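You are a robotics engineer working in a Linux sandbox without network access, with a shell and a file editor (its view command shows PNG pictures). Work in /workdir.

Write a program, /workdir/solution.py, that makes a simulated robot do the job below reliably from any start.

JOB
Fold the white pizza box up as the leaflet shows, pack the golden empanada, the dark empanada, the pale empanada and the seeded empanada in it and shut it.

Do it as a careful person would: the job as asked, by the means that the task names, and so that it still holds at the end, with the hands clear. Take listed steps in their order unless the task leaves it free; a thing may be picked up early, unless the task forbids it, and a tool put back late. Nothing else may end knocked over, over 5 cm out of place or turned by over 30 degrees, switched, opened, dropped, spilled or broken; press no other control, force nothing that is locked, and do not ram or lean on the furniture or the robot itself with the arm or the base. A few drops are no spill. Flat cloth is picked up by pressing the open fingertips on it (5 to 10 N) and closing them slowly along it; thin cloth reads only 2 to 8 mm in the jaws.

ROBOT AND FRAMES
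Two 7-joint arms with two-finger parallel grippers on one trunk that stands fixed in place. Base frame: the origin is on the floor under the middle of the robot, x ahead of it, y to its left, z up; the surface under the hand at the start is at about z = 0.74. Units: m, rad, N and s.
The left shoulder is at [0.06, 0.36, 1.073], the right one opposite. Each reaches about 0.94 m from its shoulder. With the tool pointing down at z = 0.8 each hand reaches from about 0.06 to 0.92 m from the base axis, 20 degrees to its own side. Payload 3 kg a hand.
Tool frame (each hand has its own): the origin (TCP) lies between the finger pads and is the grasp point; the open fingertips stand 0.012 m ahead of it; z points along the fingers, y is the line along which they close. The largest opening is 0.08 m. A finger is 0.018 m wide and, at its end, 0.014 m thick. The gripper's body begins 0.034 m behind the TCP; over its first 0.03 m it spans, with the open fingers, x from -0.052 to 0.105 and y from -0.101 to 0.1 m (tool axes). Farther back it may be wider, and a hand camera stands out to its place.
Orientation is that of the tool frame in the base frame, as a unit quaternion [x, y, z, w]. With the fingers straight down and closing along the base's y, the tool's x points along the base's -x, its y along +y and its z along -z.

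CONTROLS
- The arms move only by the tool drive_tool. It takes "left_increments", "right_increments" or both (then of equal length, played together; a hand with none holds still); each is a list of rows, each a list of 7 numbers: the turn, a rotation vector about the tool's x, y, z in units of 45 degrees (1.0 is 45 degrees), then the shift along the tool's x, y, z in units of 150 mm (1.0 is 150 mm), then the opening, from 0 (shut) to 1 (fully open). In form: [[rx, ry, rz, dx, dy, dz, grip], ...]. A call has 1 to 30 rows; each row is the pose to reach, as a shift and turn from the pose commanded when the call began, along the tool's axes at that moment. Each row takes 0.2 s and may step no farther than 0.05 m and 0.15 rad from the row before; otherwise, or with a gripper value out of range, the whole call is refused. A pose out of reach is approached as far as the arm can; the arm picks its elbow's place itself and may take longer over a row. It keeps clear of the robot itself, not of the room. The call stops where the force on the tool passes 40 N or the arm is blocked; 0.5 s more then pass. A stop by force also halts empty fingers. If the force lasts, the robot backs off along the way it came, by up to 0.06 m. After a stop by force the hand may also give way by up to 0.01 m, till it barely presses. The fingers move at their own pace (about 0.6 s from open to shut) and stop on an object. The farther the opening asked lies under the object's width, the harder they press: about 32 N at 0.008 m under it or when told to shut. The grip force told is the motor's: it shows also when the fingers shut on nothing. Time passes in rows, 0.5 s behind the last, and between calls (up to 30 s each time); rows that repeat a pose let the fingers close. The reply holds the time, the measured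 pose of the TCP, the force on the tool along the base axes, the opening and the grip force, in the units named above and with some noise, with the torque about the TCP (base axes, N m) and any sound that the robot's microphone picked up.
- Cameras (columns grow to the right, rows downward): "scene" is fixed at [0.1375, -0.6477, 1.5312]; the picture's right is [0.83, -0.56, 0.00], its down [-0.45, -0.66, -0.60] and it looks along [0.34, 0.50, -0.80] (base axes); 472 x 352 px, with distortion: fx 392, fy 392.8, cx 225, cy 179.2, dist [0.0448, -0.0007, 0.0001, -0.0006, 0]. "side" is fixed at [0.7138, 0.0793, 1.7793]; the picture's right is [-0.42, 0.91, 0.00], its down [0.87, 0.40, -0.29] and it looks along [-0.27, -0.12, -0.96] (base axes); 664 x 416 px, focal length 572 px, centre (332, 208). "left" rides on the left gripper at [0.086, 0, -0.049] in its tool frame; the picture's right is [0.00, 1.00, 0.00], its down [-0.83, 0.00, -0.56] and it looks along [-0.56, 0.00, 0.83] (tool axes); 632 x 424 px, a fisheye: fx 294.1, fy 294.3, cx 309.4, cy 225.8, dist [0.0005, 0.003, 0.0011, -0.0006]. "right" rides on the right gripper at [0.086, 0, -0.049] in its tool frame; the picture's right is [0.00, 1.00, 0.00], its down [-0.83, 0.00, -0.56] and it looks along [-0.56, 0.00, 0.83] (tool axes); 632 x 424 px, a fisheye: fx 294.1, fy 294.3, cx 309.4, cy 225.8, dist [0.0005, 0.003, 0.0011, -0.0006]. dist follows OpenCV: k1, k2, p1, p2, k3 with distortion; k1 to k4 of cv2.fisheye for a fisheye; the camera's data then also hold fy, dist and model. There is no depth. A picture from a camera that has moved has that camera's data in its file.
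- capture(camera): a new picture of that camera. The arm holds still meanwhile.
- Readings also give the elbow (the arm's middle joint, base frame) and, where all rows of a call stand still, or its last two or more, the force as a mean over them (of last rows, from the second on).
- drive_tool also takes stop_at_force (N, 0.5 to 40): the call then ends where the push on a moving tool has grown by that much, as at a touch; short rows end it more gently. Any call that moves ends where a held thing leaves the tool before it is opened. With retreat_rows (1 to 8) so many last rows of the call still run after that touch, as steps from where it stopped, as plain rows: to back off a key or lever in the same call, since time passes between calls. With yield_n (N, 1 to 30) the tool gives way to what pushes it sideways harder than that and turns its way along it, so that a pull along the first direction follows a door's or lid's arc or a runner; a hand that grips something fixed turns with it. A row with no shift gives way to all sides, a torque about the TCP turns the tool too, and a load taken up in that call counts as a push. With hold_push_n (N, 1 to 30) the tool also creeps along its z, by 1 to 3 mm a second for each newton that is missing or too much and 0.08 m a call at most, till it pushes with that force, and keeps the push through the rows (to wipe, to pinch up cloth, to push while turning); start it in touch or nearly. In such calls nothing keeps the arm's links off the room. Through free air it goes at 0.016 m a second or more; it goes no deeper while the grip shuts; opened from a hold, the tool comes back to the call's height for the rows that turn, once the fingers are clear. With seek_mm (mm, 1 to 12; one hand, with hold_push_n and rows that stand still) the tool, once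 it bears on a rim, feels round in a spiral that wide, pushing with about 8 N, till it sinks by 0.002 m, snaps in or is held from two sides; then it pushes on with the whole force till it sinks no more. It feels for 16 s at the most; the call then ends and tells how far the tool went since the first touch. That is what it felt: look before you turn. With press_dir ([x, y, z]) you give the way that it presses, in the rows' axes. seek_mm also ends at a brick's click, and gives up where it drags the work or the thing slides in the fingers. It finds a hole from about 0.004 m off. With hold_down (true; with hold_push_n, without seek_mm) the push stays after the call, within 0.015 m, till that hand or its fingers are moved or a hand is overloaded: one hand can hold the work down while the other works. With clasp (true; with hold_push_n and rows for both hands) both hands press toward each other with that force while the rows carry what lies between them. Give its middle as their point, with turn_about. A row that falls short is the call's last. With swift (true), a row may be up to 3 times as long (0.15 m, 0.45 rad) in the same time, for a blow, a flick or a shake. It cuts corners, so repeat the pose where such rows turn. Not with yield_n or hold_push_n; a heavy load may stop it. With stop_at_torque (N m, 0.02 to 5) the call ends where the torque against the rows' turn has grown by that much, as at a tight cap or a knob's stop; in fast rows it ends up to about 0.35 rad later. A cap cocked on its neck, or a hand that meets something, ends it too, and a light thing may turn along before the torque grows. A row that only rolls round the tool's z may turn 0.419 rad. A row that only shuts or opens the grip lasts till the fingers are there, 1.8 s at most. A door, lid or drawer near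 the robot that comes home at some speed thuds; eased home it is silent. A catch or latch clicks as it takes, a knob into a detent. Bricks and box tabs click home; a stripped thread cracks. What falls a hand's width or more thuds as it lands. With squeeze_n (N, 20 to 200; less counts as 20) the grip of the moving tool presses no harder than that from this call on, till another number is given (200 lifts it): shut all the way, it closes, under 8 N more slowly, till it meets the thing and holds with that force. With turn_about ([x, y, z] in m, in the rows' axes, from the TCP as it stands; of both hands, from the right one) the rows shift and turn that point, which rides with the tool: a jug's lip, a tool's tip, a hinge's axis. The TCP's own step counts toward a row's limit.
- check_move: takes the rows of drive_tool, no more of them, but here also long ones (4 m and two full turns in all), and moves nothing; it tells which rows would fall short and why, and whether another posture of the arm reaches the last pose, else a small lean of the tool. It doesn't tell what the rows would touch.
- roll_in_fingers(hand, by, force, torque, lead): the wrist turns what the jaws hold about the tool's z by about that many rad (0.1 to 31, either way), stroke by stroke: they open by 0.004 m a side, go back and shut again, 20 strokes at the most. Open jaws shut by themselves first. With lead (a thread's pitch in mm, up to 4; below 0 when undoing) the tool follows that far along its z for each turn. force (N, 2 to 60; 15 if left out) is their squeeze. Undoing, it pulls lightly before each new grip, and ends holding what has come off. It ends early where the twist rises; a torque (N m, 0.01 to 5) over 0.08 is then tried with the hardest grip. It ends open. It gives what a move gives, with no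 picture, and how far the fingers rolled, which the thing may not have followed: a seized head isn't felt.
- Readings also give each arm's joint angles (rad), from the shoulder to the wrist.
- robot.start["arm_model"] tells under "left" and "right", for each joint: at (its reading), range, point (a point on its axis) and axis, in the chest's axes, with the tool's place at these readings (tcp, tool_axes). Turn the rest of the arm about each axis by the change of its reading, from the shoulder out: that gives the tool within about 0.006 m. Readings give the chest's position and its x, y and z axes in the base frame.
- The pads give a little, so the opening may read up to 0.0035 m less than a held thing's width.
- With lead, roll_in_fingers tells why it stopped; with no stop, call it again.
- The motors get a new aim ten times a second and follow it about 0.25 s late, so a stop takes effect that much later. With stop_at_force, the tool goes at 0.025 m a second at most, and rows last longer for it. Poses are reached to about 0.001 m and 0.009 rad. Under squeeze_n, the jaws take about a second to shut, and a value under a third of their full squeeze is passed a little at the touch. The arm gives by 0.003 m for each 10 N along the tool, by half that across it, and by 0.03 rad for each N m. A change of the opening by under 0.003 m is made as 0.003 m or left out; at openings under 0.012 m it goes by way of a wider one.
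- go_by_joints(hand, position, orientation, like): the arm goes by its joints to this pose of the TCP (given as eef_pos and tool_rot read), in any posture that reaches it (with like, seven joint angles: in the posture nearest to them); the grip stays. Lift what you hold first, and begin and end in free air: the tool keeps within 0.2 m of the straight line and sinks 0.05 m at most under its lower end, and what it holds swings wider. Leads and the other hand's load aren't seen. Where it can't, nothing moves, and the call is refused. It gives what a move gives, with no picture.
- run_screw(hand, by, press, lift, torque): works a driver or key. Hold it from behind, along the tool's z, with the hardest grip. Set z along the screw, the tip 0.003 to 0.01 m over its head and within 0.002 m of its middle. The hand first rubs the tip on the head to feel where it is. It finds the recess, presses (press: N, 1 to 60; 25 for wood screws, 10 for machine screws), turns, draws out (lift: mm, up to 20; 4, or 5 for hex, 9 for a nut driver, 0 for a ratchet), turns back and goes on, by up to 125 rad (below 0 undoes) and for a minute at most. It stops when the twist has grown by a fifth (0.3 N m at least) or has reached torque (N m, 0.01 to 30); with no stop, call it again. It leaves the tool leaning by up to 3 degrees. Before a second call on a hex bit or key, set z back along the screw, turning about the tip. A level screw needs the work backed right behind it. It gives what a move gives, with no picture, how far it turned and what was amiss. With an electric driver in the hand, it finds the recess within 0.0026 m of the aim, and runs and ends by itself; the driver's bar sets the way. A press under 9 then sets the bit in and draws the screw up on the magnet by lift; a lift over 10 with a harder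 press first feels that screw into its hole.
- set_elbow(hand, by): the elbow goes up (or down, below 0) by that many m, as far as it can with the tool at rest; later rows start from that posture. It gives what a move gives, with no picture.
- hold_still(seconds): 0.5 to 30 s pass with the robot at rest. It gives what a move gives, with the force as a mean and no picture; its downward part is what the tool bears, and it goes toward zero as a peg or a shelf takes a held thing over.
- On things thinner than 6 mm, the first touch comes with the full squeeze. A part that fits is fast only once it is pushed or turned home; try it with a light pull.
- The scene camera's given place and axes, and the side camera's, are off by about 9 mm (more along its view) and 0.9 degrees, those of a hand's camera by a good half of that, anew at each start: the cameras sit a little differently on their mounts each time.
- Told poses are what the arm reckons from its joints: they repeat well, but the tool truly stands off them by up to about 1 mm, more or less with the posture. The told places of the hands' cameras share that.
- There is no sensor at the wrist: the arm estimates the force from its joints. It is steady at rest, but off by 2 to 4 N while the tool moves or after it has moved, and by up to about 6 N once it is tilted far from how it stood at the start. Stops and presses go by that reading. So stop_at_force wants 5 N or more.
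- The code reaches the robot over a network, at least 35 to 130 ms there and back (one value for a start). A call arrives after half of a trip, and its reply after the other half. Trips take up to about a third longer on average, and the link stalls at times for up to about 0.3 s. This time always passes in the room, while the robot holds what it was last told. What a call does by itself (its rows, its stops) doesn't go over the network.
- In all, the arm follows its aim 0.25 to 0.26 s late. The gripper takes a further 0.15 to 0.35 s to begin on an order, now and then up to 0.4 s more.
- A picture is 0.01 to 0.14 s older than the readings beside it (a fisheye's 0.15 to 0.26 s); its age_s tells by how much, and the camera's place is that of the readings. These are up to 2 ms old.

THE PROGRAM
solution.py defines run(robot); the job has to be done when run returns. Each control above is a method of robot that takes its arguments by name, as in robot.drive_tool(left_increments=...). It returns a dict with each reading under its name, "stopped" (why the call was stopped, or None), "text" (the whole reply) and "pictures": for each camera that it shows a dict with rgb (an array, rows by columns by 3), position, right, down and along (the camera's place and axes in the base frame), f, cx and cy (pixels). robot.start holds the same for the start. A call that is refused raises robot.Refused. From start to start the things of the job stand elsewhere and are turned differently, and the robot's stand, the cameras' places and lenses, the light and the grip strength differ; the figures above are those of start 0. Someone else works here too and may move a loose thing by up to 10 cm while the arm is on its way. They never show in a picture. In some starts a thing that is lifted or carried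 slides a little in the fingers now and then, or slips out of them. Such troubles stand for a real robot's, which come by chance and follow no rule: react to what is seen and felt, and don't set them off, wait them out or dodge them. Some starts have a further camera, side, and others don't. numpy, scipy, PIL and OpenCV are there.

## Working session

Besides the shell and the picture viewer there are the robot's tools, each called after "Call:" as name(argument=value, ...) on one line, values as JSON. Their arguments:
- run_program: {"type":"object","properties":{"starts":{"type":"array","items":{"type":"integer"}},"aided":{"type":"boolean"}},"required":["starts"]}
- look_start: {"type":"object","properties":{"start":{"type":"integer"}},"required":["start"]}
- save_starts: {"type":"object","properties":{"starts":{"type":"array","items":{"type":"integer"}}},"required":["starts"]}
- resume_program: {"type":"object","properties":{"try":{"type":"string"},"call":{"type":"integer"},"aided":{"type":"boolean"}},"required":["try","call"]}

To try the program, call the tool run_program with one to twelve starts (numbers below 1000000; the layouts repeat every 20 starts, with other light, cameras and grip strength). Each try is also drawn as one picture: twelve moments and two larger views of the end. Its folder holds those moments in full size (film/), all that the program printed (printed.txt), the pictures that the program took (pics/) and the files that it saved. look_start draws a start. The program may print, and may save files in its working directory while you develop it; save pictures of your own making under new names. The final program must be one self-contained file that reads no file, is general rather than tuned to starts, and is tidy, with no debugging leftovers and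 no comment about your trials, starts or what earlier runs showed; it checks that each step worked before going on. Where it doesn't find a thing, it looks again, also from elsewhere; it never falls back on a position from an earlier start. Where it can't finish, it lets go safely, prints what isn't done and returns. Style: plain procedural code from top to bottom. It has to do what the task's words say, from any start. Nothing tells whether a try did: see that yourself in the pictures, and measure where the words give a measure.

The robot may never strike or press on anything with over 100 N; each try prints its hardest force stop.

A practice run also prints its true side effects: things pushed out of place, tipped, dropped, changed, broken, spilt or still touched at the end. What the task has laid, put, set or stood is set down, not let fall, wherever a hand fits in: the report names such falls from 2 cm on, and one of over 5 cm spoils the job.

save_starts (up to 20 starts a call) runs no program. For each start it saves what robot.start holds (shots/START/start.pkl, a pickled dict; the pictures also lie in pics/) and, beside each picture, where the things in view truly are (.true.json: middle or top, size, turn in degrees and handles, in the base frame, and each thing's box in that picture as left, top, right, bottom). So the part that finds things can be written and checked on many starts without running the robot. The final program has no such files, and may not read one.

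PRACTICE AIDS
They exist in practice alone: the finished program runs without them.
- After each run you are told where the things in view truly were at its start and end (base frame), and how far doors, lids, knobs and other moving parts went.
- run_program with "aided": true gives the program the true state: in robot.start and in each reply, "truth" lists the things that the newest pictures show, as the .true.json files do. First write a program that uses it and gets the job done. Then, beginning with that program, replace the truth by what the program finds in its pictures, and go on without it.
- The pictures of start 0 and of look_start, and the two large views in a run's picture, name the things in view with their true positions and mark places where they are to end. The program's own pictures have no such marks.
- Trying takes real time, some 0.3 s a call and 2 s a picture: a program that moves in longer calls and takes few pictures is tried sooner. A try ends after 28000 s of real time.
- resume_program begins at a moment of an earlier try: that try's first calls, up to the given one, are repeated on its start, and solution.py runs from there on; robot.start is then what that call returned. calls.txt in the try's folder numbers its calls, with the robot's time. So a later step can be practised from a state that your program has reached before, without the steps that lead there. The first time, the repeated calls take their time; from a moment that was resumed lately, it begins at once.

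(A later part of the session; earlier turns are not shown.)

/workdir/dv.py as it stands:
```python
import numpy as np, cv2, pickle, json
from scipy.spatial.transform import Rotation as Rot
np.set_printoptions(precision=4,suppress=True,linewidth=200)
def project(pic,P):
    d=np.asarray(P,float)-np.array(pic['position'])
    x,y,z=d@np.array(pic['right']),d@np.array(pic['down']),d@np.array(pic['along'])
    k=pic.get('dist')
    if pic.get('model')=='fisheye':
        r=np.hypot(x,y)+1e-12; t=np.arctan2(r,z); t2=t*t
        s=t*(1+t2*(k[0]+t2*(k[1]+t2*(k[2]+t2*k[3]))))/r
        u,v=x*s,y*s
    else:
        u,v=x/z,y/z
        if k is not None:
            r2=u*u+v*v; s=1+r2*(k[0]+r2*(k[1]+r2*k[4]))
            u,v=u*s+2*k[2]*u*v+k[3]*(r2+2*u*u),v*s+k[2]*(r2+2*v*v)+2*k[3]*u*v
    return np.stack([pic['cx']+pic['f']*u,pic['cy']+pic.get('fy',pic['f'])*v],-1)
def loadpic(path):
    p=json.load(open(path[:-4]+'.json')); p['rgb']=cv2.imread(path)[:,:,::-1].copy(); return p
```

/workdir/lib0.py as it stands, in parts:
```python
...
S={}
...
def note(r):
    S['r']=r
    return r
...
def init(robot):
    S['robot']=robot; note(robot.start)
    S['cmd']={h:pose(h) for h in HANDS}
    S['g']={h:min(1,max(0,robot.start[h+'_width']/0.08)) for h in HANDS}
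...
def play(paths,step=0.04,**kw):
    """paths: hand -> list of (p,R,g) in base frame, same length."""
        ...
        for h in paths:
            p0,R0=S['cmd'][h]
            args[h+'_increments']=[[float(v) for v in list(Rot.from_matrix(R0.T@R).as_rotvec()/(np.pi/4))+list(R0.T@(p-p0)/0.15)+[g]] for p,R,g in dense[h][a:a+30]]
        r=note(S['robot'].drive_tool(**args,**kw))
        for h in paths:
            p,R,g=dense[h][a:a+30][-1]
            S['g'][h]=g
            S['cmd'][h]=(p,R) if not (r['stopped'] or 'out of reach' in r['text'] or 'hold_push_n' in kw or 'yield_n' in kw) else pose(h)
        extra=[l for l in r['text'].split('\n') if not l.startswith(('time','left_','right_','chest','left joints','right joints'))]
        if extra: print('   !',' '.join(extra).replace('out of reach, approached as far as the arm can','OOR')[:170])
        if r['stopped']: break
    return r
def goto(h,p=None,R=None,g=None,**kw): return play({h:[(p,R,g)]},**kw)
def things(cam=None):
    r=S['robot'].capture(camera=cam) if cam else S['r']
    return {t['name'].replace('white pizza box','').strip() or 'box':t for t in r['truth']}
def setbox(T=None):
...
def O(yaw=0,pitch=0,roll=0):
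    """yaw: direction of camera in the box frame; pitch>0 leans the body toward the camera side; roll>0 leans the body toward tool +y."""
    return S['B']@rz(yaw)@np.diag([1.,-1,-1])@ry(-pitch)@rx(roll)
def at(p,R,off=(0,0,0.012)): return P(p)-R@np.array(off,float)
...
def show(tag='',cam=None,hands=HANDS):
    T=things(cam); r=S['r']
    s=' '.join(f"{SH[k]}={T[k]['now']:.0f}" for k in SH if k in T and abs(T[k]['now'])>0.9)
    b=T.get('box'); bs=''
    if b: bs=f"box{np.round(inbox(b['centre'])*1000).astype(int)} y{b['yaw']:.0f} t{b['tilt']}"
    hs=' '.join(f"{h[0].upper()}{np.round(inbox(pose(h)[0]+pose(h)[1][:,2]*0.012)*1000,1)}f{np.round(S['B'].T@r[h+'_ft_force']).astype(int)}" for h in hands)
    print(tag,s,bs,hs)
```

Call:
run_program(starts=[18], aided=true)

```text
start 18: the program ran to its end; ended at 55 s after 37 calls; force stops 1, the hardest at 40 N; side effects: empanada box is still touched; picture: runs/010_start18/film.png
truly, at the start (base frame, m): white pizza box middle [0.542, -0.082, 0.741], turned 177.0 degrees; golden empanada middle [0.73, 0.349, 0.767], turned -169.0 degrees; white pizza box inside top [0.542, -0.084, 0.743], turned 177.0 degrees; dark empanada middle [0.708, 0.426, 0.767], turned -162.0 degrees; pale empanada middle [0.613, 0.318, 0.767], turned -160.0 degrees; seeded empanada middle [0.594, 0.396, 0.767], turned -167.0 degrees; serving board middle [0.661, 0.375, 0.747], turned 105.0 degrees; white pizza box left side middle [0.669, -0.088, 0.741], turned to 0.0 degrees (shut 90.0, open 0.0); white pizza box back wall middle [0.537, -0.199, 0.741], turned to -0.0 degrees (shut 90.0, open 0.0); white pizza box left back ear middle [0.663, -0.205, 0.741], turned to 0.0 degrees (shut 90.0, open 0.0);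 white pizza box front wall middle [0.548, 0.035, 0.741], turned to -0.0 degrees (shut 90.0, open 0.0); white pizza box left front ear middle [0.675, 0.029, 0.741], turned to -0.0 degrees (shut 90.0, open 0.0); white pizza box wall top middle [0.549, 0.064, 0.741], turned to -0.0 degrees (shut 90.0, open 0.0); white pizza box right side middle [0.415, -0.076, 0.741], turned to 0.0 degrees (shut 90.0, open 0.0); white pizza box right back ear middle [0.41, -0.192, 0.741], turned to 0.0 degrees (shut 90.0, open 0.0); white pizza box inner wall middle [0.551, 0.092, 0.741], turned to -0.0 degrees (shut 90.0, open 0.0)
truly, at the end (base frame, m): white pizza box middle [0.565, -0.084, 0.741], turned 172.0 degrees; golden empanada middle [0.73, 0.349, 0.767], turned -169.0 degrees; white pizza box inside top [0.565, -0.086, 0.743], turned 172.0 degrees; dark empanada middle [0.708, 0.426, 0.767], turned -162.0 degrees; pale empanada middle [0.613, 0.318, 0.767], turned -160.0 degrees; seeded empanada middle [0.594, 0.396, 0.767], turned -167.0 degrees; white pizza box back wall middle [0.549, -0.2, 0.741], turned to 0.0 degrees (shut 90.0, open 0.0); white pizza box right side middle [0.439, -0.067, 0.742], turned to 0.0 degrees (shut 90.0, open 0.0); white pizza box right front ear middle [0.456, 0.05, 0.742], turned to 0.0 degrees (shut 90.0, open 0.0); white pizza box right back ear middle [0.424, -0.182, 0.742], turned to 1.0 degrees (shut 90.0, open 0.0); white pizza box left back ear middle [0.675, -0.217, 0.742], turned to 1.0 degrees (shut 90.0, open 0.0); white pizza box lid middle [0.534, -0.311, 0.741], turned to -0.0 degrees (shut 90.0, open 0.0); white pizza box left side middle [0.691, -0.101, 0.742], turned to 0.0 degrees (shut 90.0, open 0.0); white pizza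 box front wall middle [0.581, 0.032, 0.742], turned to 0.2 degrees (shut 90.0, open 0.0); white pizza box wall top middle [0.585, 0.061, 0.742], turned to -0.2 degrees (shut 90.0, open 0.0); white pizza box right lid wing middle [0.418, -0.299, 0.742], turned to 0.0 degrees (shut 90.0, open 0.0)
truly, parts that move: white pizza box left side turns from 90 (shut) to 0 (open) degrees: 0 at the start, 0 to 0 on the way, 0 at the end; white pizza box back wall turns from 90 (shut) to 0 (open) degrees: -0 at the start, -0 to 3.1 on the way, 0 at the end; white pizza box left back ear turns from 90 (shut) to 0 (open) degrees: 0 at the start, 0 to 2.9 on the way, 1 at the end; white pizza box front wall turns from 90 (shut) to 0 (open) degrees: -0 at the start, -0 to 0.2 on the way, 0.2 at the end; white pizza box left front ear turns from 90 (shut) to 0 (open) degrees: -0 at the start, -0 to -0 on the way, -0 at the end; white pizza box wall top turns from 90 (shut) to 0 (open) degrees: -0 at the start, -0.2 to -0 on the way, -0.2 at the end; white pizza box right side turns from 90 (shut) to 0 (open) degrees: 0 at the start, 0 to 8.2 on the way, 0 at the end; white pizza box right back ear turns from 90 (shut) to 0 (open) degrees: 0 at the start, 0 to 2.4 on the way, 1 at the end
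[ 0.5424 -0.0818  0.74  ] [-0.9988  0.0492  0.    ]
hold  box[-2 -1  1] y177 t0 L[170.7 -41.1 150.5]f[0 0 0] R[-0.9 78.4  6.8]f[ 2  5 25]
side hover  box[ 0 -1  1] y177 t0 L[167.2 -49.7   0.5]f[ 0 -1  0]
press  box[-1 -1  1] y177 t0 L[159.2 -51.    0.5]f[ 9 -3  2]
0 RS=2 box[-3 -1  1] y176 t0 L[157.3 -51.1   3. ]f[ 9 -4 -1]
1 RS=4 box[-4 -1  3] y176 t1 L[155.9 -50.8   7.2]f[ 7 -2 -3]
2  box[-4 -1  1] y176 t0 L[148.8 -50.2  12.9]f[0 0 0]
rel  box[-4 -1  1] y176 t0 L[169.3 -50.6  13.1]f[ 0 -1  1]
back hover  box[0 0 1] y176 t0 L[172.5 -50.6   0.2]f[ 2 -3  6]
press  box[0 0 1] y176 t0 L[165.6 -49.9   0.3]f[10 -3  2]
0 RS=2 box[0 0 2] y176 t0 L[164.6 -50.3   2. ]f[ 8 -4 -1]
1 RS=6 box[-1  0  3] y176 t1 L[162.9 -50.9   6.3]f[ 8 -3 -1]
2 RS=6 LB=2 RB=1 Bk=2 box[-1  0  4] y176 t2 L[162.1 -50.5   9.9]f[ 9 -5 -2]
3 RS=8 LB=3 RB=2 Bk=3 box[-2  0  6] y176 t3 L[161.7 -50.4  14.2]f[ 9 -3 -2]
   ! stops so far: 1, the hardest at 40 N stopped in row 1 (right hand): the force on the tool passed its limit at 40 N (the readings are from after the stop); the commanded p
rel LB=1 RB=1 box[0 0 1] y176 t0 L[166.3 -48.9  16. ]f[ 1 -1  1]
   ! stops so far: 1, the hardest at 40 N
   ! stops so far: 1, the hardest at 40 N
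   ! stops so far: 1, the hardest at 40 N
   ! stops so far: 1, the hardest at 40 N
pad hover LB=1 RB=1 box[-1  0  1] y176 t0 L[117.6 -52.1   4. ]f[ 1 -1  3]
   ! stops so far: 1, the hardest at 40 N
press LB=1 RB=1 box[-1  0  1] y176 t0 L[113.2 -51.9   3.6]f[ 4 -3  4]
   ! stops so far: 1, the hardest at 40 N
0 LB=1 RB=1 box[-4  0  1] y175 t0 L[108.  -51.6   6.9]f[ 0 -1  0]
   ! stops so far: 1, the hardest at 40 N
rel LB=1 RB=1 box[-4  0  1] y175 t0 L[127.5 -51.7   7. ]f[ 0 -1  0]
   ! stops so far: 1, the hardest at 40 N
   ! stops so far: 1, the hardest at 40 N
   ! stops so far: 1, the hardest at 40 N
   ! stops so far: 1, the hardest at 40 N
pad hover LB=1 RB=1 box[0 0 1] y175 t0 L[118.1 -51.9   3.7]f[ 1 -1  2]
   ! stops so far: 1, the hardest at 40 N
press LB=1 RB=1 box[-5  1  1] y174 t0 L[106.7 -51.6   3.3]f[ 6 -2  4]
   ! stops so far: 1, the hardest at 40 N
0 LB=1 RB=1 box[-13   2   1] y172 t0 L[ 93.3 -51.9   6.5]f[0 0 0]
   ! stops so far: 1, the hardest at 40 N
rel LB=1 RB=1 box[-13   2   1] y172 t0 L[113.5 -51.9   6.5]f[0 0 0]
   ! stops so far: 1, the hardest at 40 N
```

```bash
cd /workdir; python3 - <<'EOF'
s=open('lib0.py').read()
s=s.replace("'right joints'))","'right joints','stops so far'))")
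open('lib0.py','w').write(s)
EOF
cat > exp.py <<'EOF'
def run(robot):
    init(robot)
    setbox(things('scene')); print(S['c'],S['B'][:,0])
    R=O(0); RH=O(90,30)
    play({'left':[(at((0.17,-0.04,0.15),R),R,0)],'right':[(at((0.0,0.05,0.15),RH),RH,1)]})
    goto('right',at((0,0.05,0.009),RH))
    play({'right':[(None,None,None)]*10},hold_push_n=18,hold_down=True)
    show('hold')
    y=-0.05; Lh=('left',); F=10
    R=O(0);off=(-0.009,0,0.012)
    setbox()
    goto('left',at((0.158,y,0.006),R,off))
    goto('left',at((0.158,y,0.0003),R,off)); show('hover',hands=Lh)
    d=R.T@S['B']@np.array([-1.,0,0])
    play({'left':[(None,None,None)]*8},hold_push_n=F,press_dir=list(d)); show('press',hands=Lh)
    for a in range(0,50,10):
        t=np.radians(a+5); p=S['cmd']['left'][0]
        d=R.T@S['B']@np.array([-np.cos(t),0,-np.sin(t)])
        play({'left':[(p+S['B']@np.array([-np.sin(t),0,np.cos(t)])*0.051*np.radians(10),None,None)]},step=0.003,hold_push_n=F,press_dir=list(d)); show(a+10,hands=Lh)
    goto('left',at((0.17,y,0.035),R,off),step=0.01); show('rel',hands=Lh)
    goto('left',at((0.17,y,0.005),R,off))
    for x in (0.13,0.115,0.103,0.09,0.08,0.07):
        play({'left':[(at((0.145,y,0.012),R,off),None,None),(at((x,y,0.03),R,off),None,None)]},step=0.005); show(f'push {x}',hands=Lh)
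        goto('left',at((0.17,y,0.02),R,off),step=0.02); show('rel',hands=())
    note(robot.hold_still(seconds=20)); show('rel20s',hands=())
    robot.capture(camera='right');robot.capture(camera='left')
EOF
cat lib0.py exp.py > solution.py
```

```text
(no output)
```

Call:
run_program(starts=[18], aided=true)

```text
start 18: the program ran to its end; ended at 76 s after 29 calls; force stops 0; side effects: empanada box is still touched; picture: runs/011_start18/film.png
truly, at the start (base frame, m): white pizza box middle [0.542, -0.082, 0.741], turned 177.0 degrees; golden empanada middle [0.73, 0.349, 0.767], turned -169.0 degrees; white pizza box inside top [0.542, -0.084, 0.743], turned 177.0 degrees; dark empanada middle [0.708, 0.426, 0.767], turned -162.0 degrees; pale empanada middle [0.613, 0.318, 0.767], turned -160.0 degrees; seeded empanada middle [0.594, 0.396, 0.767], turned -167.0 degrees; serving board middle [0.661, 0.375, 0.747], turned 105.0 degrees; white pizza box left side middle [0.669, -0.088, 0.741], turned to 0.0 degrees (shut 90.0, open 0.0); white pizza box back wall middle [0.537, -0.199, 0.741], turned to -0.0 degrees (shut 90.0, open 0.0); white pizza box left back ear middle [0.663, -0.205, 0.741], turned to 0.0 degrees (shut 90.0, open 0.0); white pizza box front wall middle [0.548, 0.035, 0.741], turned to -0.0 degrees (shut 90.0, open 0.0); white pizza box left front ear middle [0.675, 0.029, 0.741], turned to -0.0 degrees (shut 90.0, open 0.0); white pizza box wall top middle [0.549, 0.064, 0.741], turned to -0.0 degrees (shut 90.0, open 0.0); white pizza box right side middle [0.415, -0.076, 0.741], turned to 0.0 degrees (shut 90.0, open 0.0); white pizza box right back ear middle [0.41, -0.192, 0.741], turned to 0.0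 degrees (shut 90.0, open 0.0); white pizza box inner wall middle [0.551, 0.092, 0.741], turned to -0.0 degrees (shut 90.0, open 0.0)
truly, at the end (base frame, m): white pizza box middle [0.546, -0.08, 0.741], turned 176.0 degrees; golden empanada middle [0.73, 0.349, 0.767], turned -169.0 degrees; white pizza box inside top [0.546, -0.082, 0.743], turned 176.0 degrees; dark empanada middle [0.708, 0.426, 0.767], turned -162.0 degrees; pale empanada middle [0.613, 0.318, 0.767], turned -160.0 degrees; seeded empanada middle [0.594, 0.396, 0.767], turned -167.0 degrees; white pizza box back wall middle [0.538, -0.197, 0.741], turned to 0.0 degrees (shut 90.0, open 0.0); white pizza box right side middle [0.419, -0.072, 0.742], turned to 1.3 degrees (shut 90.0, open 0.0); white pizza box right front ear middle [0.426, 0.045, 0.742], turned to 0.0 degrees (shut 90.0, open 0.0); white pizza box left side middle [0.673, -0.088, 0.742], turned to 0.0 degrees (shut 90.0, open 0.0); white pizza box right back ear middle [0.412, -0.189, 0.742], turned to 0.0 degrees (shut 90.0, open 0.0); white pizza box left back ear middle [0.665, -0.204, 0.742], turned to 0.0 degrees (shut 90.0, open 0.0); white pizza box front wall middle [0.553, 0.037, 0.742], turned to -0.0 degrees (shut 90.0, open 0.0); white pizza box lid middle [0.531, -0.309, 0.741], turned to -0.0 degrees (shut 90.0, open 0.0); white pizza box wall top middle [0.555, 0.066, 0.742], turned to -0.0 degrees (shut 90.0, open 0.0); white pizza box right lid wing middle [0.414, -0.305, 0.742], turned to 0.0 degrees (shut 90.0, open 0.0)
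truly, parts that move: white pizza box left side turns from 90 (shut) to 0 (open) degrees: 0 at the start, 0 to 0 on the way, 0 at the end; white pizza box back wall turns from 90 (shut) to 0 (open) degrees: -0 at the start, -0 to -0 on the way, 0 at the end; white pizza box left back ear turns from 90 (shut) to 0 (open) degrees: 0 at the start, 0 to 0 on the way, 0 at the end; white pizza box front wall turns from 90 (shut) to 0 (open) degrees: -0 at the start, -0 to -0 on the way, -0 at the end; white pizza box left front ear turns from 90 (shut) to 0 (open) degrees: -0 at the start, -0 to -0 on the way, -0 at the end; white pizza box wall top turns from 90 (shut) to 0 (open) degrees: -0 at the start, -0 to -0 on the way, -0 at the end; white pizza box right side turns from 90 (shut) to 0 (open) degrees: 0 at the start, 0 to 1.3 on the way, 1.3 at the end; white pizza box right back ear turns from 90 (shut) to 0 (open) degrees: 0 at the start, 0 to 0 on the way, 0 at the end
[ 0.5424 -0.0818  0.74  ] [-0.9988  0.0492  0.    ]
hold  box[-1 -1  1] y177 t0 L[170.4 -41.1 150.1]f[-1  0  0] R[-0.5 48.   7.6]f[ 3  6 17]
hover  box[0 0 1] y177 t0 L[167.5 -50.    0.5]f[0 0 0]
press  box[-3  0  1] y176 t0 L[158.2 -51.1   0.3]f[ 9 -2  3]
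10 RS=1 box[-3  0  1] y176 t0 L[153.1 -49.3   9.7]f[ 1 -1 -1]
20 RS=1 box[-3  0  1] y176 t0 L[142.3 -49.8  15.3]f[ 1 -1 -1]
30 RS=1 box[-3  0  1] y176 t0 L[131.6 -49.7  20.3]f[1 0 0]
40 RS=1 box[-3  0  1] y176 t0 L[119.9 -49.8  23. ]f[1 0 1]
50 RS=1 box[-3  0  1] y176 t0 L[108.2 -49.5  25. ]f[ 0 -1 -1]
rel RS=1 box[-3  0  1] y176 t0 L[178.6 -50.4  34.3]f[-1 -1  0]
push 0.13 RS=1 box[-3  0  1] y176 t0 L[138.8 -50.4  29.3]f[1 0 0]
rel RS=1 box[-3  0  1] y176 t0 
push 0.115 RS=1 box[-3  0  1] y176 t0 L[124.1 -51.1  29.2]f[ 1 -1  0]
rel RS=1 box[-3 -1  1] y176 t0 
push 0.103 RS=1 box[-3 -1  1] y176 t0 L[112.5 -50.3  29.3]f[ 1 -1  0]
rel RS=1 box[-3 -1  1] y176 t0 
push 0.09 RS=1 box[-3 -1  1] y176 t0 L[ 99.1 -49.9  29.9]f[0 0 0]
rel RS=1 box[-3 -1  1] y176 t0 
push 0.08 RS=1 box[-3 -1  1] y176 t0 L[ 89.1 -50.7  29.6]f[ 0 -1  0]
rel RS=1 box[-3 -1  1] y176 t0 
push 0.07 RS=1 box[-3 -1  1] y176 t0 L[ 79.3 -50.3  29.4]f[ 1 -1 -1]
rel RS=1 box[-3 -1  1] y176 t0 
rel20s RS=1 box[-3 -1  1] y176 t0
```

```bash
cd /workdir; cat > exp.py <<'EOF'
def run(robot):
    init(robot)
    setbox(things('scene')); print(S['c'],S['B'][:,0])
    R=O(-90,10,-3);off=(0,-0.04,0.012); RH=O(90,30)
    play({'left':[(at((0.17,-0.05,0.15),R,off),R,1)],'right':[(at((0.0,0.05,0.15),RH),RH,1)]})
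    goto('right',at((0,0.05,0.009),RH))
    play({'right':[(None,None,None)]*10},hold_push_n=18,hold_down=True)
    show('hold')
    y=-0.06; Lh=('left',); F=8
    R=O(-90,0,-3)
    setbox()
    goto('left',at((0.158,y,0.008),R,off),R)
    goto('left',at((0.158,y,0.001),R,off)); show('hover',hands=Lh)
    d=R.T@S['B']@np.array([-1.,0,0])
    play({'left':[(None,None,None)]*8},hold_push_n=F,press_dir=list(d)); show('press',hands=Lh)
    a=0
    for da in (3,3,4,10,10,10,10):
        t=np.radians(a+da/2); p=S['cmd']['left'][0]; a+=da
        d=R.T@S['B']@np.array([-np.cos(t),0,-np.sin(t)])
        play({'left':[(p+S['B']@np.array([-np.sin(t),0,np.cos(t)])*0.051*np.radians(da),None,None)]},step=0.001,hold_push_n=F,press_dir=list(d)); show(a,hands=Lh)
        if things()['right side']['now']<a/3-1: break
    goto('left',S['cmd']['left'][0]+S['B']@[0.02,0,0]); show('rel',hands=Lh)
    note(robot.hold_still(seconds=20)); show('rel20s',hands=())
    robot.capture(camera='right');robot.capture(camera='left')
EOF
cat lib0.py exp.py > solution.py
```

```text
(no output)
```

Call:
run_program(starts=[18], aided=true)

```text
start 18: the program ran to its end; ended at 40 s after 15 calls; force stops 0; side effects: empanada box is still touched; picture: runs/012_start18/film.png
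truly, at the start (base frame, m): white pizza box middle [0.542, -0.082, 0.741], turned 177.0 degrees; golden empanada middle [0.73, 0.349, 0.767], turned -169.0 degrees; white pizza box inside top [0.542, -0.084, 0.743], turned 177.0 degrees; dark empanada middle [0.708, 0.426, 0.767], turned -162.0 degrees; pale empanada middle [0.613, 0.318, 0.767], turned -160.0 degrees; seeded empanada middle [0.594, 0.396, 0.767], turned -167.0 degrees; serving board middle [0.661, 0.375, 0.747], turned 105.0 degrees; white pizza box left side middle [0.669, -0.088, 0.741], turned to 0.0 degrees (shut 90.0, open 0.0); white pizza box back wall middle [0.537, -0.199, 0.741], turned to -0.0 degrees (shut 90.0, open 0.0); white pizza box left back ear middle [0.663, -0.205, 0.741], turned to 0.0 degrees (shut 90.0, open 0.0); white pizza box front wall middle [0.548, 0.035, 0.741], turned to -0.0 degrees (shut 90.0, open 0.0); white pizza box left front ear middle [0.675, 0.029, 0.741], turned to -0.0 degrees (shut 90.0, open 0.0); white pizza box wall top middle [0.549, 0.064, 0.741], turned to -0.0 degrees (shut 90.0, open 0.0); white pizza box right side middle [0.415, -0.076, 0.741], turned to 0.0 degrees (shut 90.0, open 0.0); white pizza box right back ear middle [0.41, -0.192, 0.741], turned to 0.0 degrees (shut 90.0, open 0.0); white pizza box inner wall middle [0.551, 0.092, 0.741], turned to -0.0 degrees (shut 90.0, open 0.0)
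truly, at the end (base frame, m): white pizza box middle [0.546, -0.08, 0.741], turned 176.0 degrees; golden empanada middle [0.73, 0.349, 0.767], turned -169.0 degrees; white pizza box inside top [0.546, -0.082, 0.743], turned 176.0 degrees; dark empanada middle [0.708, 0.426, 0.767], turned -162.0 degrees; pale empanada middle [0.613, 0.318, 0.767], turned -160.0 degrees; seeded empanada middle [0.594, 0.396, 0.767], turned -167.0 degrees; white pizza box back wall middle [0.539, -0.197, 0.741], turned to 0.0 degrees (shut 90.0, open 0.0); white pizza box right side middle [0.419, -0.072, 0.742], turned to 0.0 degrees (shut 90.0, open 0.0); white pizza box right front ear middle [0.427, 0.045, 0.742], turned to 0.0 degrees (shut 90.0, open 0.0); white pizza box front wall middle [0.553, 0.037, 0.742], turned to 0.0 degrees (shut 90.0, open 0.0); white pizza box left side middle [0.673, -0.088, 0.742], turned to 0.0 degrees (shut 90.0, open 0.0); white pizza box right back ear middle [0.412, -0.188, 0.742], turned to 0.0 degrees (shut 90.0, open 0.0); white pizza box left back ear middle [0.665, -0.204, 0.742], turned to 0.0 degrees (shut 90.0, open 0.0); white pizza box wall top middle [0.555, 0.066, 0.742], turned to -0.0 degrees (shut 90.0, open 0.0); white pizza box inner wall middle [0.557, 0.094, 0.742], turned to -0.0 degrees (shut 90.0, open 0.0); white pizza box lid middle [0.532, -0.309, 0.741], turned to -0.0 degrees (shut 90.0, open 0.0)
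truly, parts that move: white pizza box left side turns from 90 (shut) to 0 (open) degrees: 0 at the start, 0 to 0 on the way, 0 at the end; white pizza box back wall turns from 90 (shut) to 0 (open) degrees: -0 at the start, -0 to -0 on the way, 0 at the end; white pizza box left back ear turns from 90 (shut) to 0 (open) degrees: 0 at the start, 0 to 0 on the way, 0 at the end; white pizza box front wall turns from 90 (shut) to 0 (open) degrees: -0 at the start, -0 to -0 on the way, 0 at the end; white pizza box left front ear turns from 90 (shut) to 0 (open) degrees: -0 at the start, -0 to -0 on the way, -0 at the end; white pizza box wall top turns from 90 (shut) to 0 (open) degrees: -0 at the start, -0 to -0 on the way, -0 at the end; white pizza box right side turns from 90 (shut) to 0 (open) degrees: 0 at the start, 0 to 7.8 on the way, 0 at the end; white pizza box right back ear turns from 90 (shut) to 0 (open) degrees: 0 at the start, 0 to 0 on the way, 0 at the end
[ 0.5424 -0.0818  0.74  ] [-0.9988  0.0492  0.    ]
hold  box[-1 -1  1] y177 t0 L[131.2 -50.2 151.9]f[0 0 0] R[-0.7 48.   7.5]f[ 6  5 18]
hover  box[0 0 1] y177 t0 L[118.7 -59.7   3.6]f[ 0 -1  1]
press  box[-2 -1  1] y177 t0 L[110.4 -60.6   2.6]f[ 5 -1  2]
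3 RS=2 box[-2 -1  1] y177 t0 L[109.8 -60.7   4. ]f[ 7 -3 -2]
6 RS=4 box[-2 -1  1] y177 t0 L[109.2 -60.9   6.7]f[ 7 -2 -2]
10 RS=8 box[-3 -1  1] y177 t0 L[108.6 -61.2   9.6]f[ 8 -3 -3]
20  box[-4 -1  1] y176 t0 L[ 93.7 -60.3  18.1]f[ 1 -1  0]
rel  box[-4 -1  1] y176 t0 L[114.4 -60.8  18.1]f[ 0 -1  0]
rel20s  box[-3 -1  1] y176 t0
```

```bash
cd /workdir
cat > exp.py <<'EOF'
def run(robot):
    init(robot)
    setbox(things('scene')); print(S['c'],S['B'][:,0])
    y=-0.03; Lh=('left',); F=14
    R=O(0);off=(-0.009,0,0.012); RH=O(-90,-40); oh=(-0.009,0,0.012)
    play({'left':[(at((0.17,y,0.15),R,off),R,0)],'right':[(at((-0.03,0.01,0.15),RH,oh),RH,1)]})
    goto('right',at((-0.03,0.01,0.005),RH,oh))
    play({'right':[(None,None,None)]*10},hold_push_n=20,hold_down=True,press_dir=list(RH.T@[0,0,-1.]))
    show('hold')
    setbox()
    goto('left',at((0.158,y,0.006),R,off))
    goto('left',at((0.158,y,0.0002),R,off)); show('hover',hands=Lh)
    d=R.T@S['B']@np.array([-1.,0,0])
    play({'left':[(None,None,None)]*8},hold_push_n=F,press_dir=list(d)); show('press',hands=Lh)
    p=S['cmd']['left'][0]
    path=[]
    for a in (8,16,24,32,40):
        t=np.radians(a)
        path.append((p+S['B']@np.array([-0.051*(1-np.cos(t))-0.002*a/40,0,0.050*np.sin(t)]),None,None))
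    play({'left':path}); show('arc',hands=Lh)
    robot.capture(camera='right')
    goto('left',S['cmd']['left'][0]+S['B']@[0.02,0,0]); show('rel',hands=Lh)
    if things()['right side']['now']<10: return
    R=O(0,25)
    goto('left',at((0.17,y,0.012),R,off),R)
    for x in (0.13,0.115,0.103,0.09,0.08,0.07):
        play({'left':[(at((0.145,y,0.012),R,off),None,None),(at((x,y,0.03),R,off),None,None)]},step=0.005); show(f'push {x}',hands=Lh)
        goto('left',at((0.17,y,0.02),R,off),step=0.02); show('rel',hands=())
    note(robot.hold_still(seconds=20)); show('rel20s',hands=())
    robot.capture(camera='right');robot.capture(camera='left')
EOF
cat lib0.py exp.py > solution.py
```

```text
(no output)
```

Call:
run_program(starts=[18], aided=true)

```text
start 18: the program ran to its end; ended at 14 s after 10 calls; force stops 1, the hardest at 40 N; side effects: empanada box is still touched; picture: runs/013_start18/film.png
truly, at the start (base frame, m): white pizza box middle [0.542, -0.082, 0.741], turned 177.0 degrees; golden empanada middle [0.73, 0.349, 0.767], turned -169.0 degrees; white pizza box inside top [0.542, -0.084, 0.743], turned 177.0 degrees; dark empanada middle [0.708, 0.426, 0.767], turned -162.0 degrees; pale empanada middle [0.613, 0.318, 0.767], turned -160.0 degrees; seeded empanada middle [0.594, 0.396, 0.767], turned -167.0 degrees; serving board middle [0.661, 0.375, 0.747], turned 105.0 degrees; white pizza box left side middle [0.669, -0.088, 0.741], turned to 0.0 degrees (shut 90.0, open 0.0); white pizza box back wall middle [0.537, -0.199, 0.741], turned to -0.0 degrees (shut 90.0, open 0.0); white pizza box left back ear middle [0.663, -0.205, 0.741], turned to 0.0 degrees (shut 90.0, open 0.0); white pizza box front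 wall middle [0.548, 0.035, 0.741], turned to -0.0 degrees (shut 90.0, open 0.0); white pizza box left front ear middle [0.675, 0.029, 0.741], turned to -0.0 degrees (shut 90.0, open 0.0); white pizza box wall top middle [0.549, 0.064, 0.741], turned to -0.0 degrees (shut 90.0, open 0.0); white pizza box right side middle [0.415, -0.076, 0.741], turned to 0.0 degrees (shut 90.0, open 0.0); white pizza box right back ear middle [0.41, -0.192, 0.741], turned to 0.0 degrees (shut 90.0, open 0.0); white pizza box inner wall middle [0.551, 0.092, 0.741], turned to -0.0 degrees (shut 90.0, open 0.0)
truly, at the end (base frame, m): white pizza box middle [0.548, -0.083, 0.742], turned 176.0 degrees; golden empanada middle [0.73, 0.349, 0.767], turned -169.0 degrees; white pizza box inside top [0.548, -0.085, 0.743], turned 176.0 degrees; dark empanada middle [0.708, 0.426, 0.767], turned -162.0 degrees; pale empanada middle [0.613, 0.318, 0.767], turned -160.0 degrees; seeded empanada middle [0.594, 0.396, 0.767], turned -167.0 degrees; white pizza box right side middle [0.421, -0.075, 0.742], turned to 0.7 degrees (shut 90.0, open 0.0); white pizza box left side middle [0.675, -0.091, 0.742], turned to 0.0 degrees (shut 90.0, open 0.0); white pizza box right front ear middle [0.429, 0.042, 0.742], turned to 0.0 degrees (shut 90.0, open 0.0); white pizza box back wall middle [0.541, -0.2, 0.741], turned to -0.0 degrees (shut 90.0, open 0.0); white pizza box front wall middle [0.555, 0.034, 0.742], turned to 0.0 degrees (shut 90.0, open 0.0); white pizza box left back ear middle [0.668, -0.207, 0.742], turned to 0.0 degrees (shut 90.0, open 0.0); white pizza box right back ear middle [0.414, -0.192, 0.742], turned to 0.0 degrees (shut 90.0, open 0.0); white pizza box wall top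 middle [0.557, 0.063, 0.742], turned to -0.0 degrees (shut 90.0, open 0.0); white pizza box left front ear middle [0.682, 0.026, 0.742], turned to 0.0 degrees (shut 90.0, open 0.0); white pizza box inner wall middle [0.559, 0.091, 0.742], turned to -0.0 degrees (shut 90.0, open 0.0)
truly, parts that move: white pizza box left side turns from 90 (shut) to 0 (open) degrees: 0 at the start, 0 to 0 on the way, 0 at the end; white pizza box back wall turns from 90 (shut) to 0 (open) degrees: -0 at the start, -0 to -0 on the way, -0 at the end; white pizza box left back ear turns from 90 (shut) to 0 (open) degrees: 0 at the start, 0 to 0 on the way, 0 at the end; white pizza box front wall turns from 90 (shut) to 0 (open) degrees: -0 at the start, -0 to -0 on the way, 0 at the end; white pizza box left front ear turns from 90 (shut) to 0 (open) degrees: -0 at the start, -0 to -0 on the way, 0 at the end; white pizza box wall top turns from 90 (shut) to 0 (open) degrees: -0 at the start, -0 to -0 on the way, -0 at the end; white pizza box right side turns from 90 (shut) to 0 (open) degrees: 0 at the start, 0 to 0.7 on the way, 0.7 at the end; white pizza box right back ear turns from 90 (shut) to 0 (open) degrees: 0 at the start, 0 to 0 on the way, 0 at the end
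[ 0.5424 -0.0818  0.74  ] [-0.9988  0.0492  0.    ]
hold  box[-1  0  1] y177 t0 L[180.1 -30.1 149.8]f[ 1 -1  0] R[-30.    3.3   8.7]f[ 7  0 20]
hover  box[0 0 1] y177 t0 L[168.5 -29.9   0.9]f[ 0 -1  0]
press  box[-5  1  1] y177 t0 L[155.8 -29.9   0.5]f[15 -2  3]
   ! stopped in row 3 (right hand): the force on the tool passed its limit at 40 N (the readings are from after the stop); the commanded pose is now the measured one
arc  box[-5  1  2] y177 t0 L[153.8 -30.9   6.1]f[ 0 -1  0]
rel  box[-5  1  2] y176 t0 L[174.1 -29.9   6.3]f[ 0 -1  0]
```

```bash
cd /workdir; cat > exp.py <<'EOF'
def run(robot):
    init(robot)
    setbox(things('scene')); print(S['c'],S['B'][:,0])
    y=-0.045; Lh=('left',); F=12
    R=O(-90,0,-3);off=(0,-0.04,0.012); RH=O(-90,-45); oh=(-0.009,0,0.012)
    play({'left':[(at((0.17,y,0.15),R,off),R,1)],'right':[(at((-0.05,0.035,0.15),RH,oh),RH,1)]})
    goto('right',at((-0.05,0.035,0.006),RH,oh))
    goto('right',at((-0.05,0.035,-0.0015),RH,oh),step=0.002)
    show('hold')
    setbox()
    goto('left',at((0.158,y,0.008),R,off))
    goto('left',at((0.158,y,0.001),R,off)); show('hover',hands=Lh)
    d=R.T@S['B']@np.array([-1.,0,0])
    play({'left':[(None,None,None)]*8},hold_push_n=F,press_dir=list(d)); show('press')
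    a=0
    for da in (3,3,3,3,3,3,4,4,4,5,5,5):
        t=np.radians(a+da/2); p=S['cmd']['left'][0]; a+=da
        play({'left':[(p+S['B']@np.array([-np.sin(t),0,np.cos(t)])*0.051*np.radians(da),None,None)]},step=0.001,hold_push_n=F,press_dir=list(d)); show(a)
        if things()['right side']['now']<a/3-1: break
    goto('left',S['cmd']['left'][0]+S['B']@[0.02,0,0]); show('rel',hands=Lh)
    note(robot.hold_still(seconds=20)); show('rel20s',hands=())
    robot.capture(camera='right');robot.capture(camera='left')
EOF
cat lib0.py exp.py > solution.py
```

```text
(no output)
```

Call:
run_program(starts=[18], aided=true)

```text
start 18: the program ran to its end; ended at 36 s after 14 calls; force stops 0; side effects: empanada box is still touched; picture: runs/014_start18/film.png
truly, at the start (base frame, m): white pizza box middle [0.542, -0.082, 0.741], turned 177.0 degrees; golden empanada middle [0.73, 0.349, 0.767], turned -169.0 degrees; white pizza box inside top [0.542, -0.084, 0.743], turned 177.0 degrees; dark empanada middle [0.708, 0.426, 0.767], turned -162.0 degrees; pale empanada middle [0.613, 0.318, 0.767], turned -160.0 degrees; seeded empanada middle [0.594, 0.396, 0.767], turned -167.0 degrees; serving board middle [0.661, 0.375, 0.747], turned 105.0 degrees; white pizza box left side middle [0.669, -0.088, 0.741], turned to 0.0 degrees (shut 90.0, open 0.0); white pizza box back wall middle [0.537, -0.199, 0.741], turned to -0.0 degrees (shut 90.0, open 0.0); white pizza box left back ear middle [0.663, -0.205, 0.741], turned to 0.0 degrees (shut 90.0, open 0.0); white pizza box front wall middle [0.548, 0.035, 0.741], turned to -0.0 degrees (shut 90.0, open 0.0); white pizza box left front ear middle [0.675, 0.029, 0.741], turned to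 -0.0 degrees (shut 90.0, open 0.0); white pizza box wall top middle [0.549, 0.064, 0.741], turned to -0.0 degrees (shut 90.0, open 0.0); white pizza box right side middle [0.415, -0.076, 0.741], turned to 0.0 degrees (shut 90.0, open 0.0); white pizza box right back ear middle [0.41, -0.192, 0.741], turned to 0.0 degrees (shut 90.0, open 0.0); white pizza box inner wall middle [0.551, 0.092, 0.741], turned to -0.0 degrees (shut 90.0, open 0.0)
truly, at the end (base frame, m): white pizza box middle [0.554, -0.084, 0.741], turned 175.0 degrees; golden empanada middle [0.73, 0.349, 0.767], turned -169.0 degrees; white pizza box inside top [0.554, -0.085, 0.743], turned 175.0 degrees; dark empanada middle [0.708, 0.426, 0.767], turned -162.0 degrees; pale empanada middle [0.613, 0.318, 0.767], turned -160.0 degrees; seeded empanada middle [0.594, 0.396, 0.767], turned -167.0 degrees; white pizza box right side middle [0.427, -0.073, 0.742], turned to 1.1 degrees (shut 90.0, open 0.0); white pizza box right front ear middle [0.437, 0.044, 0.742], turned to 0.0 degrees (shut 90.0, open 0.0); white pizza box back wall middle [0.544, -0.201, 0.741], turned to 0.0 degrees (shut 90.0, open 0.0); white pizza box left side middle [0.68, -0.095, 0.742], turned to 0.0 degrees (shut 90.0, open 0.0); white pizza box left back ear middle [0.67, -0.211, 0.742], turned to 0.0 degrees (shut 90.0, open 0.0); white pizza box front wall middle [0.564, 0.033, 0.742], turned to 0.0 degrees (shut 90.0, open 0.0); white pizza box wall top middle [0.566, 0.062, 0.742], turned to -0.0 degrees (shut 90.0, open 0.0); white pizza box right back ear middle [0.417, -0.189, 0.742], turned to 0.0 degrees (shut 90.0, open 0.0); white pizza box left front ear middle [0.69, 0.023, 0.742], turned to 0.0 degrees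 (shut 90.0, open 0.0); white pizza box inner wall middle [0.569, 0.09, 0.742], turned to 0.0 degrees (shut 90.0, open 0.0)
truly, parts that move: white pizza box left side turns from 90 (shut) to 0 (open) degrees: 0 at the start, 0 to 0 on the way, 0 at the end; white pizza box back wall turns from 90 (shut) to 0 (open) degrees: -0 at the start, -0 to -0 on the way, 0 at the end; white pizza box left back ear turns from 90 (shut) to 0 (open) degrees: 0 at the start, 0 to 0 on the way, 0 at the end; white pizza box front wall turns from 90 (shut) to 0 (open) degrees: -0 at the start, -0 to -0 on the way, 0 at the end; white pizza box left front ear turns from 90 (shut) to 0 (open) degrees: -0 at the start, -0 to -0 on the way, 0 at the end; white pizza box wall top turns from 90 (shut) to 0 (open) degrees: -0 at the start, -0 to -0 on the way, -0 at the end; white pizza box right side turns from 90 (shut) to 0 (open) degrees: 0 at the start, 0 to 1.4 on the way, 1.1 at the end; white pizza box right back ear turns from 90 (shut) to 0 (open) degrees: 0 at the start, 0 to 0 on the way, 0 at the end
[ 0.5424 -0.0818  0.74  ] [-0.9988  0.0492  0.    ]
hold  box[0 0 1] y177 t0 L[131.  -45.  152.1]f[ 1 -1 -1] R[-50.   29.1   9.4]f[ 4  0 11]
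hover  box[0 0 1] y177 t0 L[118.9 -44.9   3.2]f[ 0 -1  1]
press  box[-6  1  1] y176 t0 L[106.1 -45.6   2.8]f[ 9 -1  3] R[-52.5  30.4   9.3]f[-3  0 11]
3 RS=1 box[-8  2  1] y176 t0 L[103.1 -46.2   4.1]f[ 7 -3  0] R[-52.4  30.6   9.3]f[-2  1 11]
6 RS=1 box[-12   2   1] y175 t0 L[ 96.4 -45.3   8.5]f[ 1 -1  0] R[-52.2  30.7   9.3]f[-1  1 11]
9 RS=1 box[-12   2   1] y175 t0 L[ 84.9 -44.9  11.5]f[ 1 -1  0] R[-52.2  30.7   9.3]f[-1  1 11]
rel RS=1 box[-12   2   1] y175 t0 L[103.7 -45.7  11.6]f[0 0 0]
rel20s RS=1 box[-12   2   1] y175 t0
```

```bash
cd /workdir; cat > exp.py <<'EOF'
def run(robot):
    init(robot)
    setbox(things('scene')); print(S['c'],S['B'][:,0])
    Lh=('left',)
    R=O(0)
    play({'right':[(at((0,0.25,0.25),R),R,1)]})
    for nm,x,y,z in (('table',0.0,-0.26,0),('card',0,-0.02,0.003)):
        goto('left',at((x,y,0.05),R),R,0); goto('left',at((x,y,z+0.003),R)); show(nm,hands=Lh)
        goto('left',at((x,y,z-0.007),R),step=0.002); show('down',hands=Lh)
        goto('left',at((x+0.012,y,z-0.007),R),step=0.002); show('+x',hands=Lh)
        goto('left',at((x-0.004,y,z-0.007),R),step=0.002); show('-x',hands=Lh)
        goto('left',at((x-0.004,y,0.05),R))
    setbox()
    y=-0.02; F=9
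    R=O(0);off=(-0.009,0,0.012); RH=O(-90,-40); oh=(-0.009,0,0.012)
    play({'left':[(at((0.17,y,0.15),R,off),R,0)]})
    play({'right':[(at((-0.05,y,0.15),RH,oh),RH,0.6)]})
    goto('right',at((-0.05,y,0.006),RH,oh))
    goto('right',at((-0.05,y,-0.005),RH,oh),step=0.002)
    show('hold')
    setbox()
    for k in range(4):
        t=np.radians(things()['right side']['now']); xe=0.1015+0.051*np.cos(t)
        goto('left',at((xe+0.005,y,0.008),R,off))
        goto('left',at((xe+0.005,y,0.0),R,off))
        d=R.T@S['B']@np.array([-1.,0,0])
        play({'left':[(None,None,None)]*8},hold_push_n=F,press_dir=list(d)); show('press')
        for j in range(3):
            p=S['cmd']['left'][0]
            play({'left':[(p+[0,0,0.002+0.001*k],None,None)]},step=0.001,hold_push_n=F,press_dir=list(d)); show(j,hands=Lh)
            if S['B'][:,0]@S['r']['left_ft_force']<3: break
        goto('left',S['cmd']['left'][0]+S['B']@[0.025,0,0]); show('rel',hands=())
        setbox()
EOF
cat lib0.py exp.py > solution.py
```

```text
(no output)
```

Call:
run_program(starts=[18], aided=true)

```text
start 18: the program ran to its end; ended at 60 s after 42 calls; force stops 2, the hardest at 40 N; side effects: empanada box is still touched; picture: runs/015_start18/film.png
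truly, at the start (base frame, m): white pizza box middle [0.542, -0.082, 0.741], turned 177.0 degrees; golden empanada middle [0.73, 0.349, 0.767], turned -169.0 degrees; white pizza box inside top [0.542, -0.084, 0.743], turned 177.0 degrees; dark empanada middle [0.708, 0.426, 0.767], turned -162.0 degrees; pale empanada middle [0.613, 0.318, 0.767], turned -160.0 degrees; seeded empanada middle [0.594, 0.396, 0.767], turned -167.0 degrees; serving board middle [0.661, 0.375, 0.747], turned 105.0 degrees; white pizza box left side middle [0.669, -0.088, 0.741], turned to 0.0 degrees (shut 90.0, open 0.0); white pizza box back wall middle [0.537, -0.199, 0.741], turned to -0.0 degrees (shut 90.0, open 0.0); white pizza box left back ear middle [0.663, -0.205, 0.741], turned to 0.0 degrees (shut 90.0, open 0.0); white pizza box front wall middle [0.548, 0.035, 0.741], turned to -0.0 degrees (shut 90.0, open 0.0); white pizza box left front ear middle [0.675, 0.029, 0.741], turned to -0.0 degrees (shut 90.0, open 0.0); white pizza box wall top middle [0.549, 0.064, 0.741], turned to -0.0 degrees (shut 90.0, open 0.0); white pizza box right side middle [0.415, -0.076, 0.741], turned to 0.0 degrees (shut 90.0, open 0.0); white pizza box right back ear middle [0.41, -0.192, 0.741], turned to 0.0 degrees (shut 90.0, open 0.0); white pizza box inner wall middle [0.551, 0.092, 0.741], turned to -0.0 degrees (shut 90.0, open 0.0)
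truly, at the end (base frame, m): white pizza box middle [0.575, -0.088, 0.741], turned 176.0 degrees; golden empanada middle [0.73, 0.349, 0.767], turned -169.0 degrees; white pizza box inside top [0.575, -0.09, 0.743], turned 176.0 degrees; dark empanada middle [0.708, 0.426, 0.767], turned -162.0 degrees; pale empanada middle [0.613, 0.318, 0.767], turned -160.0 degrees; seeded empanada middle [0.594, 0.396, 0.767], turned -167.0 degrees; white pizza box right side middle [0.448, -0.078, 0.742], turned to 1.2 degrees (shut 90.0, open 0.0); white pizza box front wall middle [0.584, 0.029, 0.742], turned to 0.0 degrees (shut 90.0, open 0.0); white pizza box left side middle [0.702, -0.098, 0.742], turned to 0.0 degrees (shut 90.0, open 0.0); white pizza box right front ear middle [0.458, 0.039, 0.742], turned to 0.0 degrees (shut 90.0, open 0.0); white pizza box wall top middle [0.587, 0.058, 0.742], turned to 0.0 degrees (shut 90.0, open 0.0); white pizza box back wall middle [0.566, -0.205, 0.741], turned to -0.0 degrees (shut 90.0, open 0.0); white pizza box left front ear middle [0.711, 0.019, 0.742], turned to 0.0 degrees (shut 90.0, open 0.0); white pizza box right back ear middle [0.439, -0.194, 0.742], turned to 0.0 degrees (shut 90.0, open 0.0); white pizza box inner wall middle [0.589, 0.086, 0.742], turned to -0.0 degrees (shut 90.0, open 0.0); white pizza box left back ear middle [0.693, -0.214, 0.742], turned to 0.0 degrees (shut 90.0, open 0.0)
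truly, parts that move: white pizza box left side turns from 90 (shut) to 0 (open) degrees: 0 at the start, 0 to 0 on the way, 0 at the end; white pizza box back wall turns from 90 (shut) to 0 (open) degrees: -0 at the start, -0 to -0 on the way, -0 at the end; white pizza box left back ear turns from 90 (shut) to 0 (open) degrees: 0 at the start, 0 to 0 on the way, 0 at the end; white pizza box front wall turns from 90 (shut) to 0 (open) degrees: -0 at the start, -0 to -0 on the way, 0 at the end; white pizza box left front ear turns from 90 (shut) to 0 (open) degrees: -0 at the start, -0 to -0 on the way, 0 at the end; white pizza box wall top turns from 90 (shut) to 0 (open) degrees: -0 at the start, -0 to -0 on the way, 0 at the end; white pizza box right side turns from 90 (shut) to 0 (open) degrees: 0 at the start, 0 to 5.2 on the way, 1.2 at the end; white pizza box right back ear turns from 90 (shut) to 0 (open) degrees: 0 at the start, 0 to 0 on the way, 0 at the end
[ 0.5424 -0.0818  0.74  ] [-0.9988  0.0492  0.    ]
table  box[0 0 1] y177 t0 L[   0.3 -260.5    3.9]f[0 0 1]
down  box[0 0 1] y177 t0 L[   0.2 -260.3    0.4]f[ 6 -4 18]
+x  box[0 0 1] y177 t0 L[   5.9 -260.2    0.2]f[-10  -4  12]
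   ! stopped in row 8 (left hand): the force on the tool passed its limit at 40 N (the readings are from after the stop); the commanded pose is now the measured one
-x  box[0 0 1] y177 t0 L[   3.  -259.6    0.1]f[1 0 1]
card  box[0 0 1] y177 t0 L[  0.4 -20.    5.4]f[ 0 -1  0]
down  box[-1  1  1] y177 t0 L[ -0.5 -19.    3.1]f[ 7 -4 17]
+x  box[7 1 1] y177 t0 L[  7.7 -19.3   3.1]f[-5 -3 13]
-x  box[-3  2  1] y177 t0 L[ -2.6 -17.5   3. ]f[ 7  0 15]
hold  box[0 0 1] y177 t0 L[179.3 -20.6 149.4]f[ 0 -1  1] R[-50.  -26.8   8.6]f[ 6  2 20]
press  box[-1  0  1] y177 t0 L[160.3 -20.2   0.1]f[ 8 -1  3] R[-51.  -26.8   8.7]f[ 4  1 19]
0  box[-1  0  1] y177 t0 L[160.  -20.2   0.4]f[ 6  0 -1]
1 RS=2 box[-2  0  1] y177 t0 L[159.  -20.5   2.3]f[ 6  0 -1]
2 RS=3 box[-3  0  1] y177 t0 L[158.8 -20.5   4. ]f[ 8 -1 -1]
rel RS=1 box[-3  0  1] y177 t0 
press  box[-1  1  1] y177 t0 L[160.3 -19.2   0.7]f[ 8 -1  1] R[-49.9 -26.8   8.7]f[ 0 -2 17]
0 RS=3 box[-2  0  1] y177 t0 L[159.6 -19.8   3. ]f[ 7  1 -2]
1 RS=5 box[-2  0  1] y177 t0 L[159.3 -19.7   5.7]f[ 7  0 -1]
2  box[-2  0  1] y177 t0 L[154.5 -19.9  10.3]f[ 0 -1  0]
rel  box[-2  0  1] y177 t0 
   ! stopped in row 3 (left hand): the force on the tool passed its limit at 40 N (the readings are from after the stop); the commanded pose is now the measured one
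press  box[1 0 1] y177 t0 L[162.  -20.    0.2]f[-1  0  0] R[-48.7 -26.3   9. ]f[2 0 3]
0 RS=2 box[-8  1  1] y176 t0 L[152.7 -20.3   4.1]f[ 1 -1 -1]
rel RS=1 box[-8  1  1] y176 t0 
press  box[-9  1  2] y176 t0 L[152.1 -20.2   0.1]f[ 1  0 -1] R[-40.2 -27.6   9.1]f[ 0 -2  1]
0 RS=2 box[-17   1   1] y176 t0 L[143.9 -19.6   4.5]f[2 0 0]
rel RS=1 box[-17   1   1] y176 t0
```

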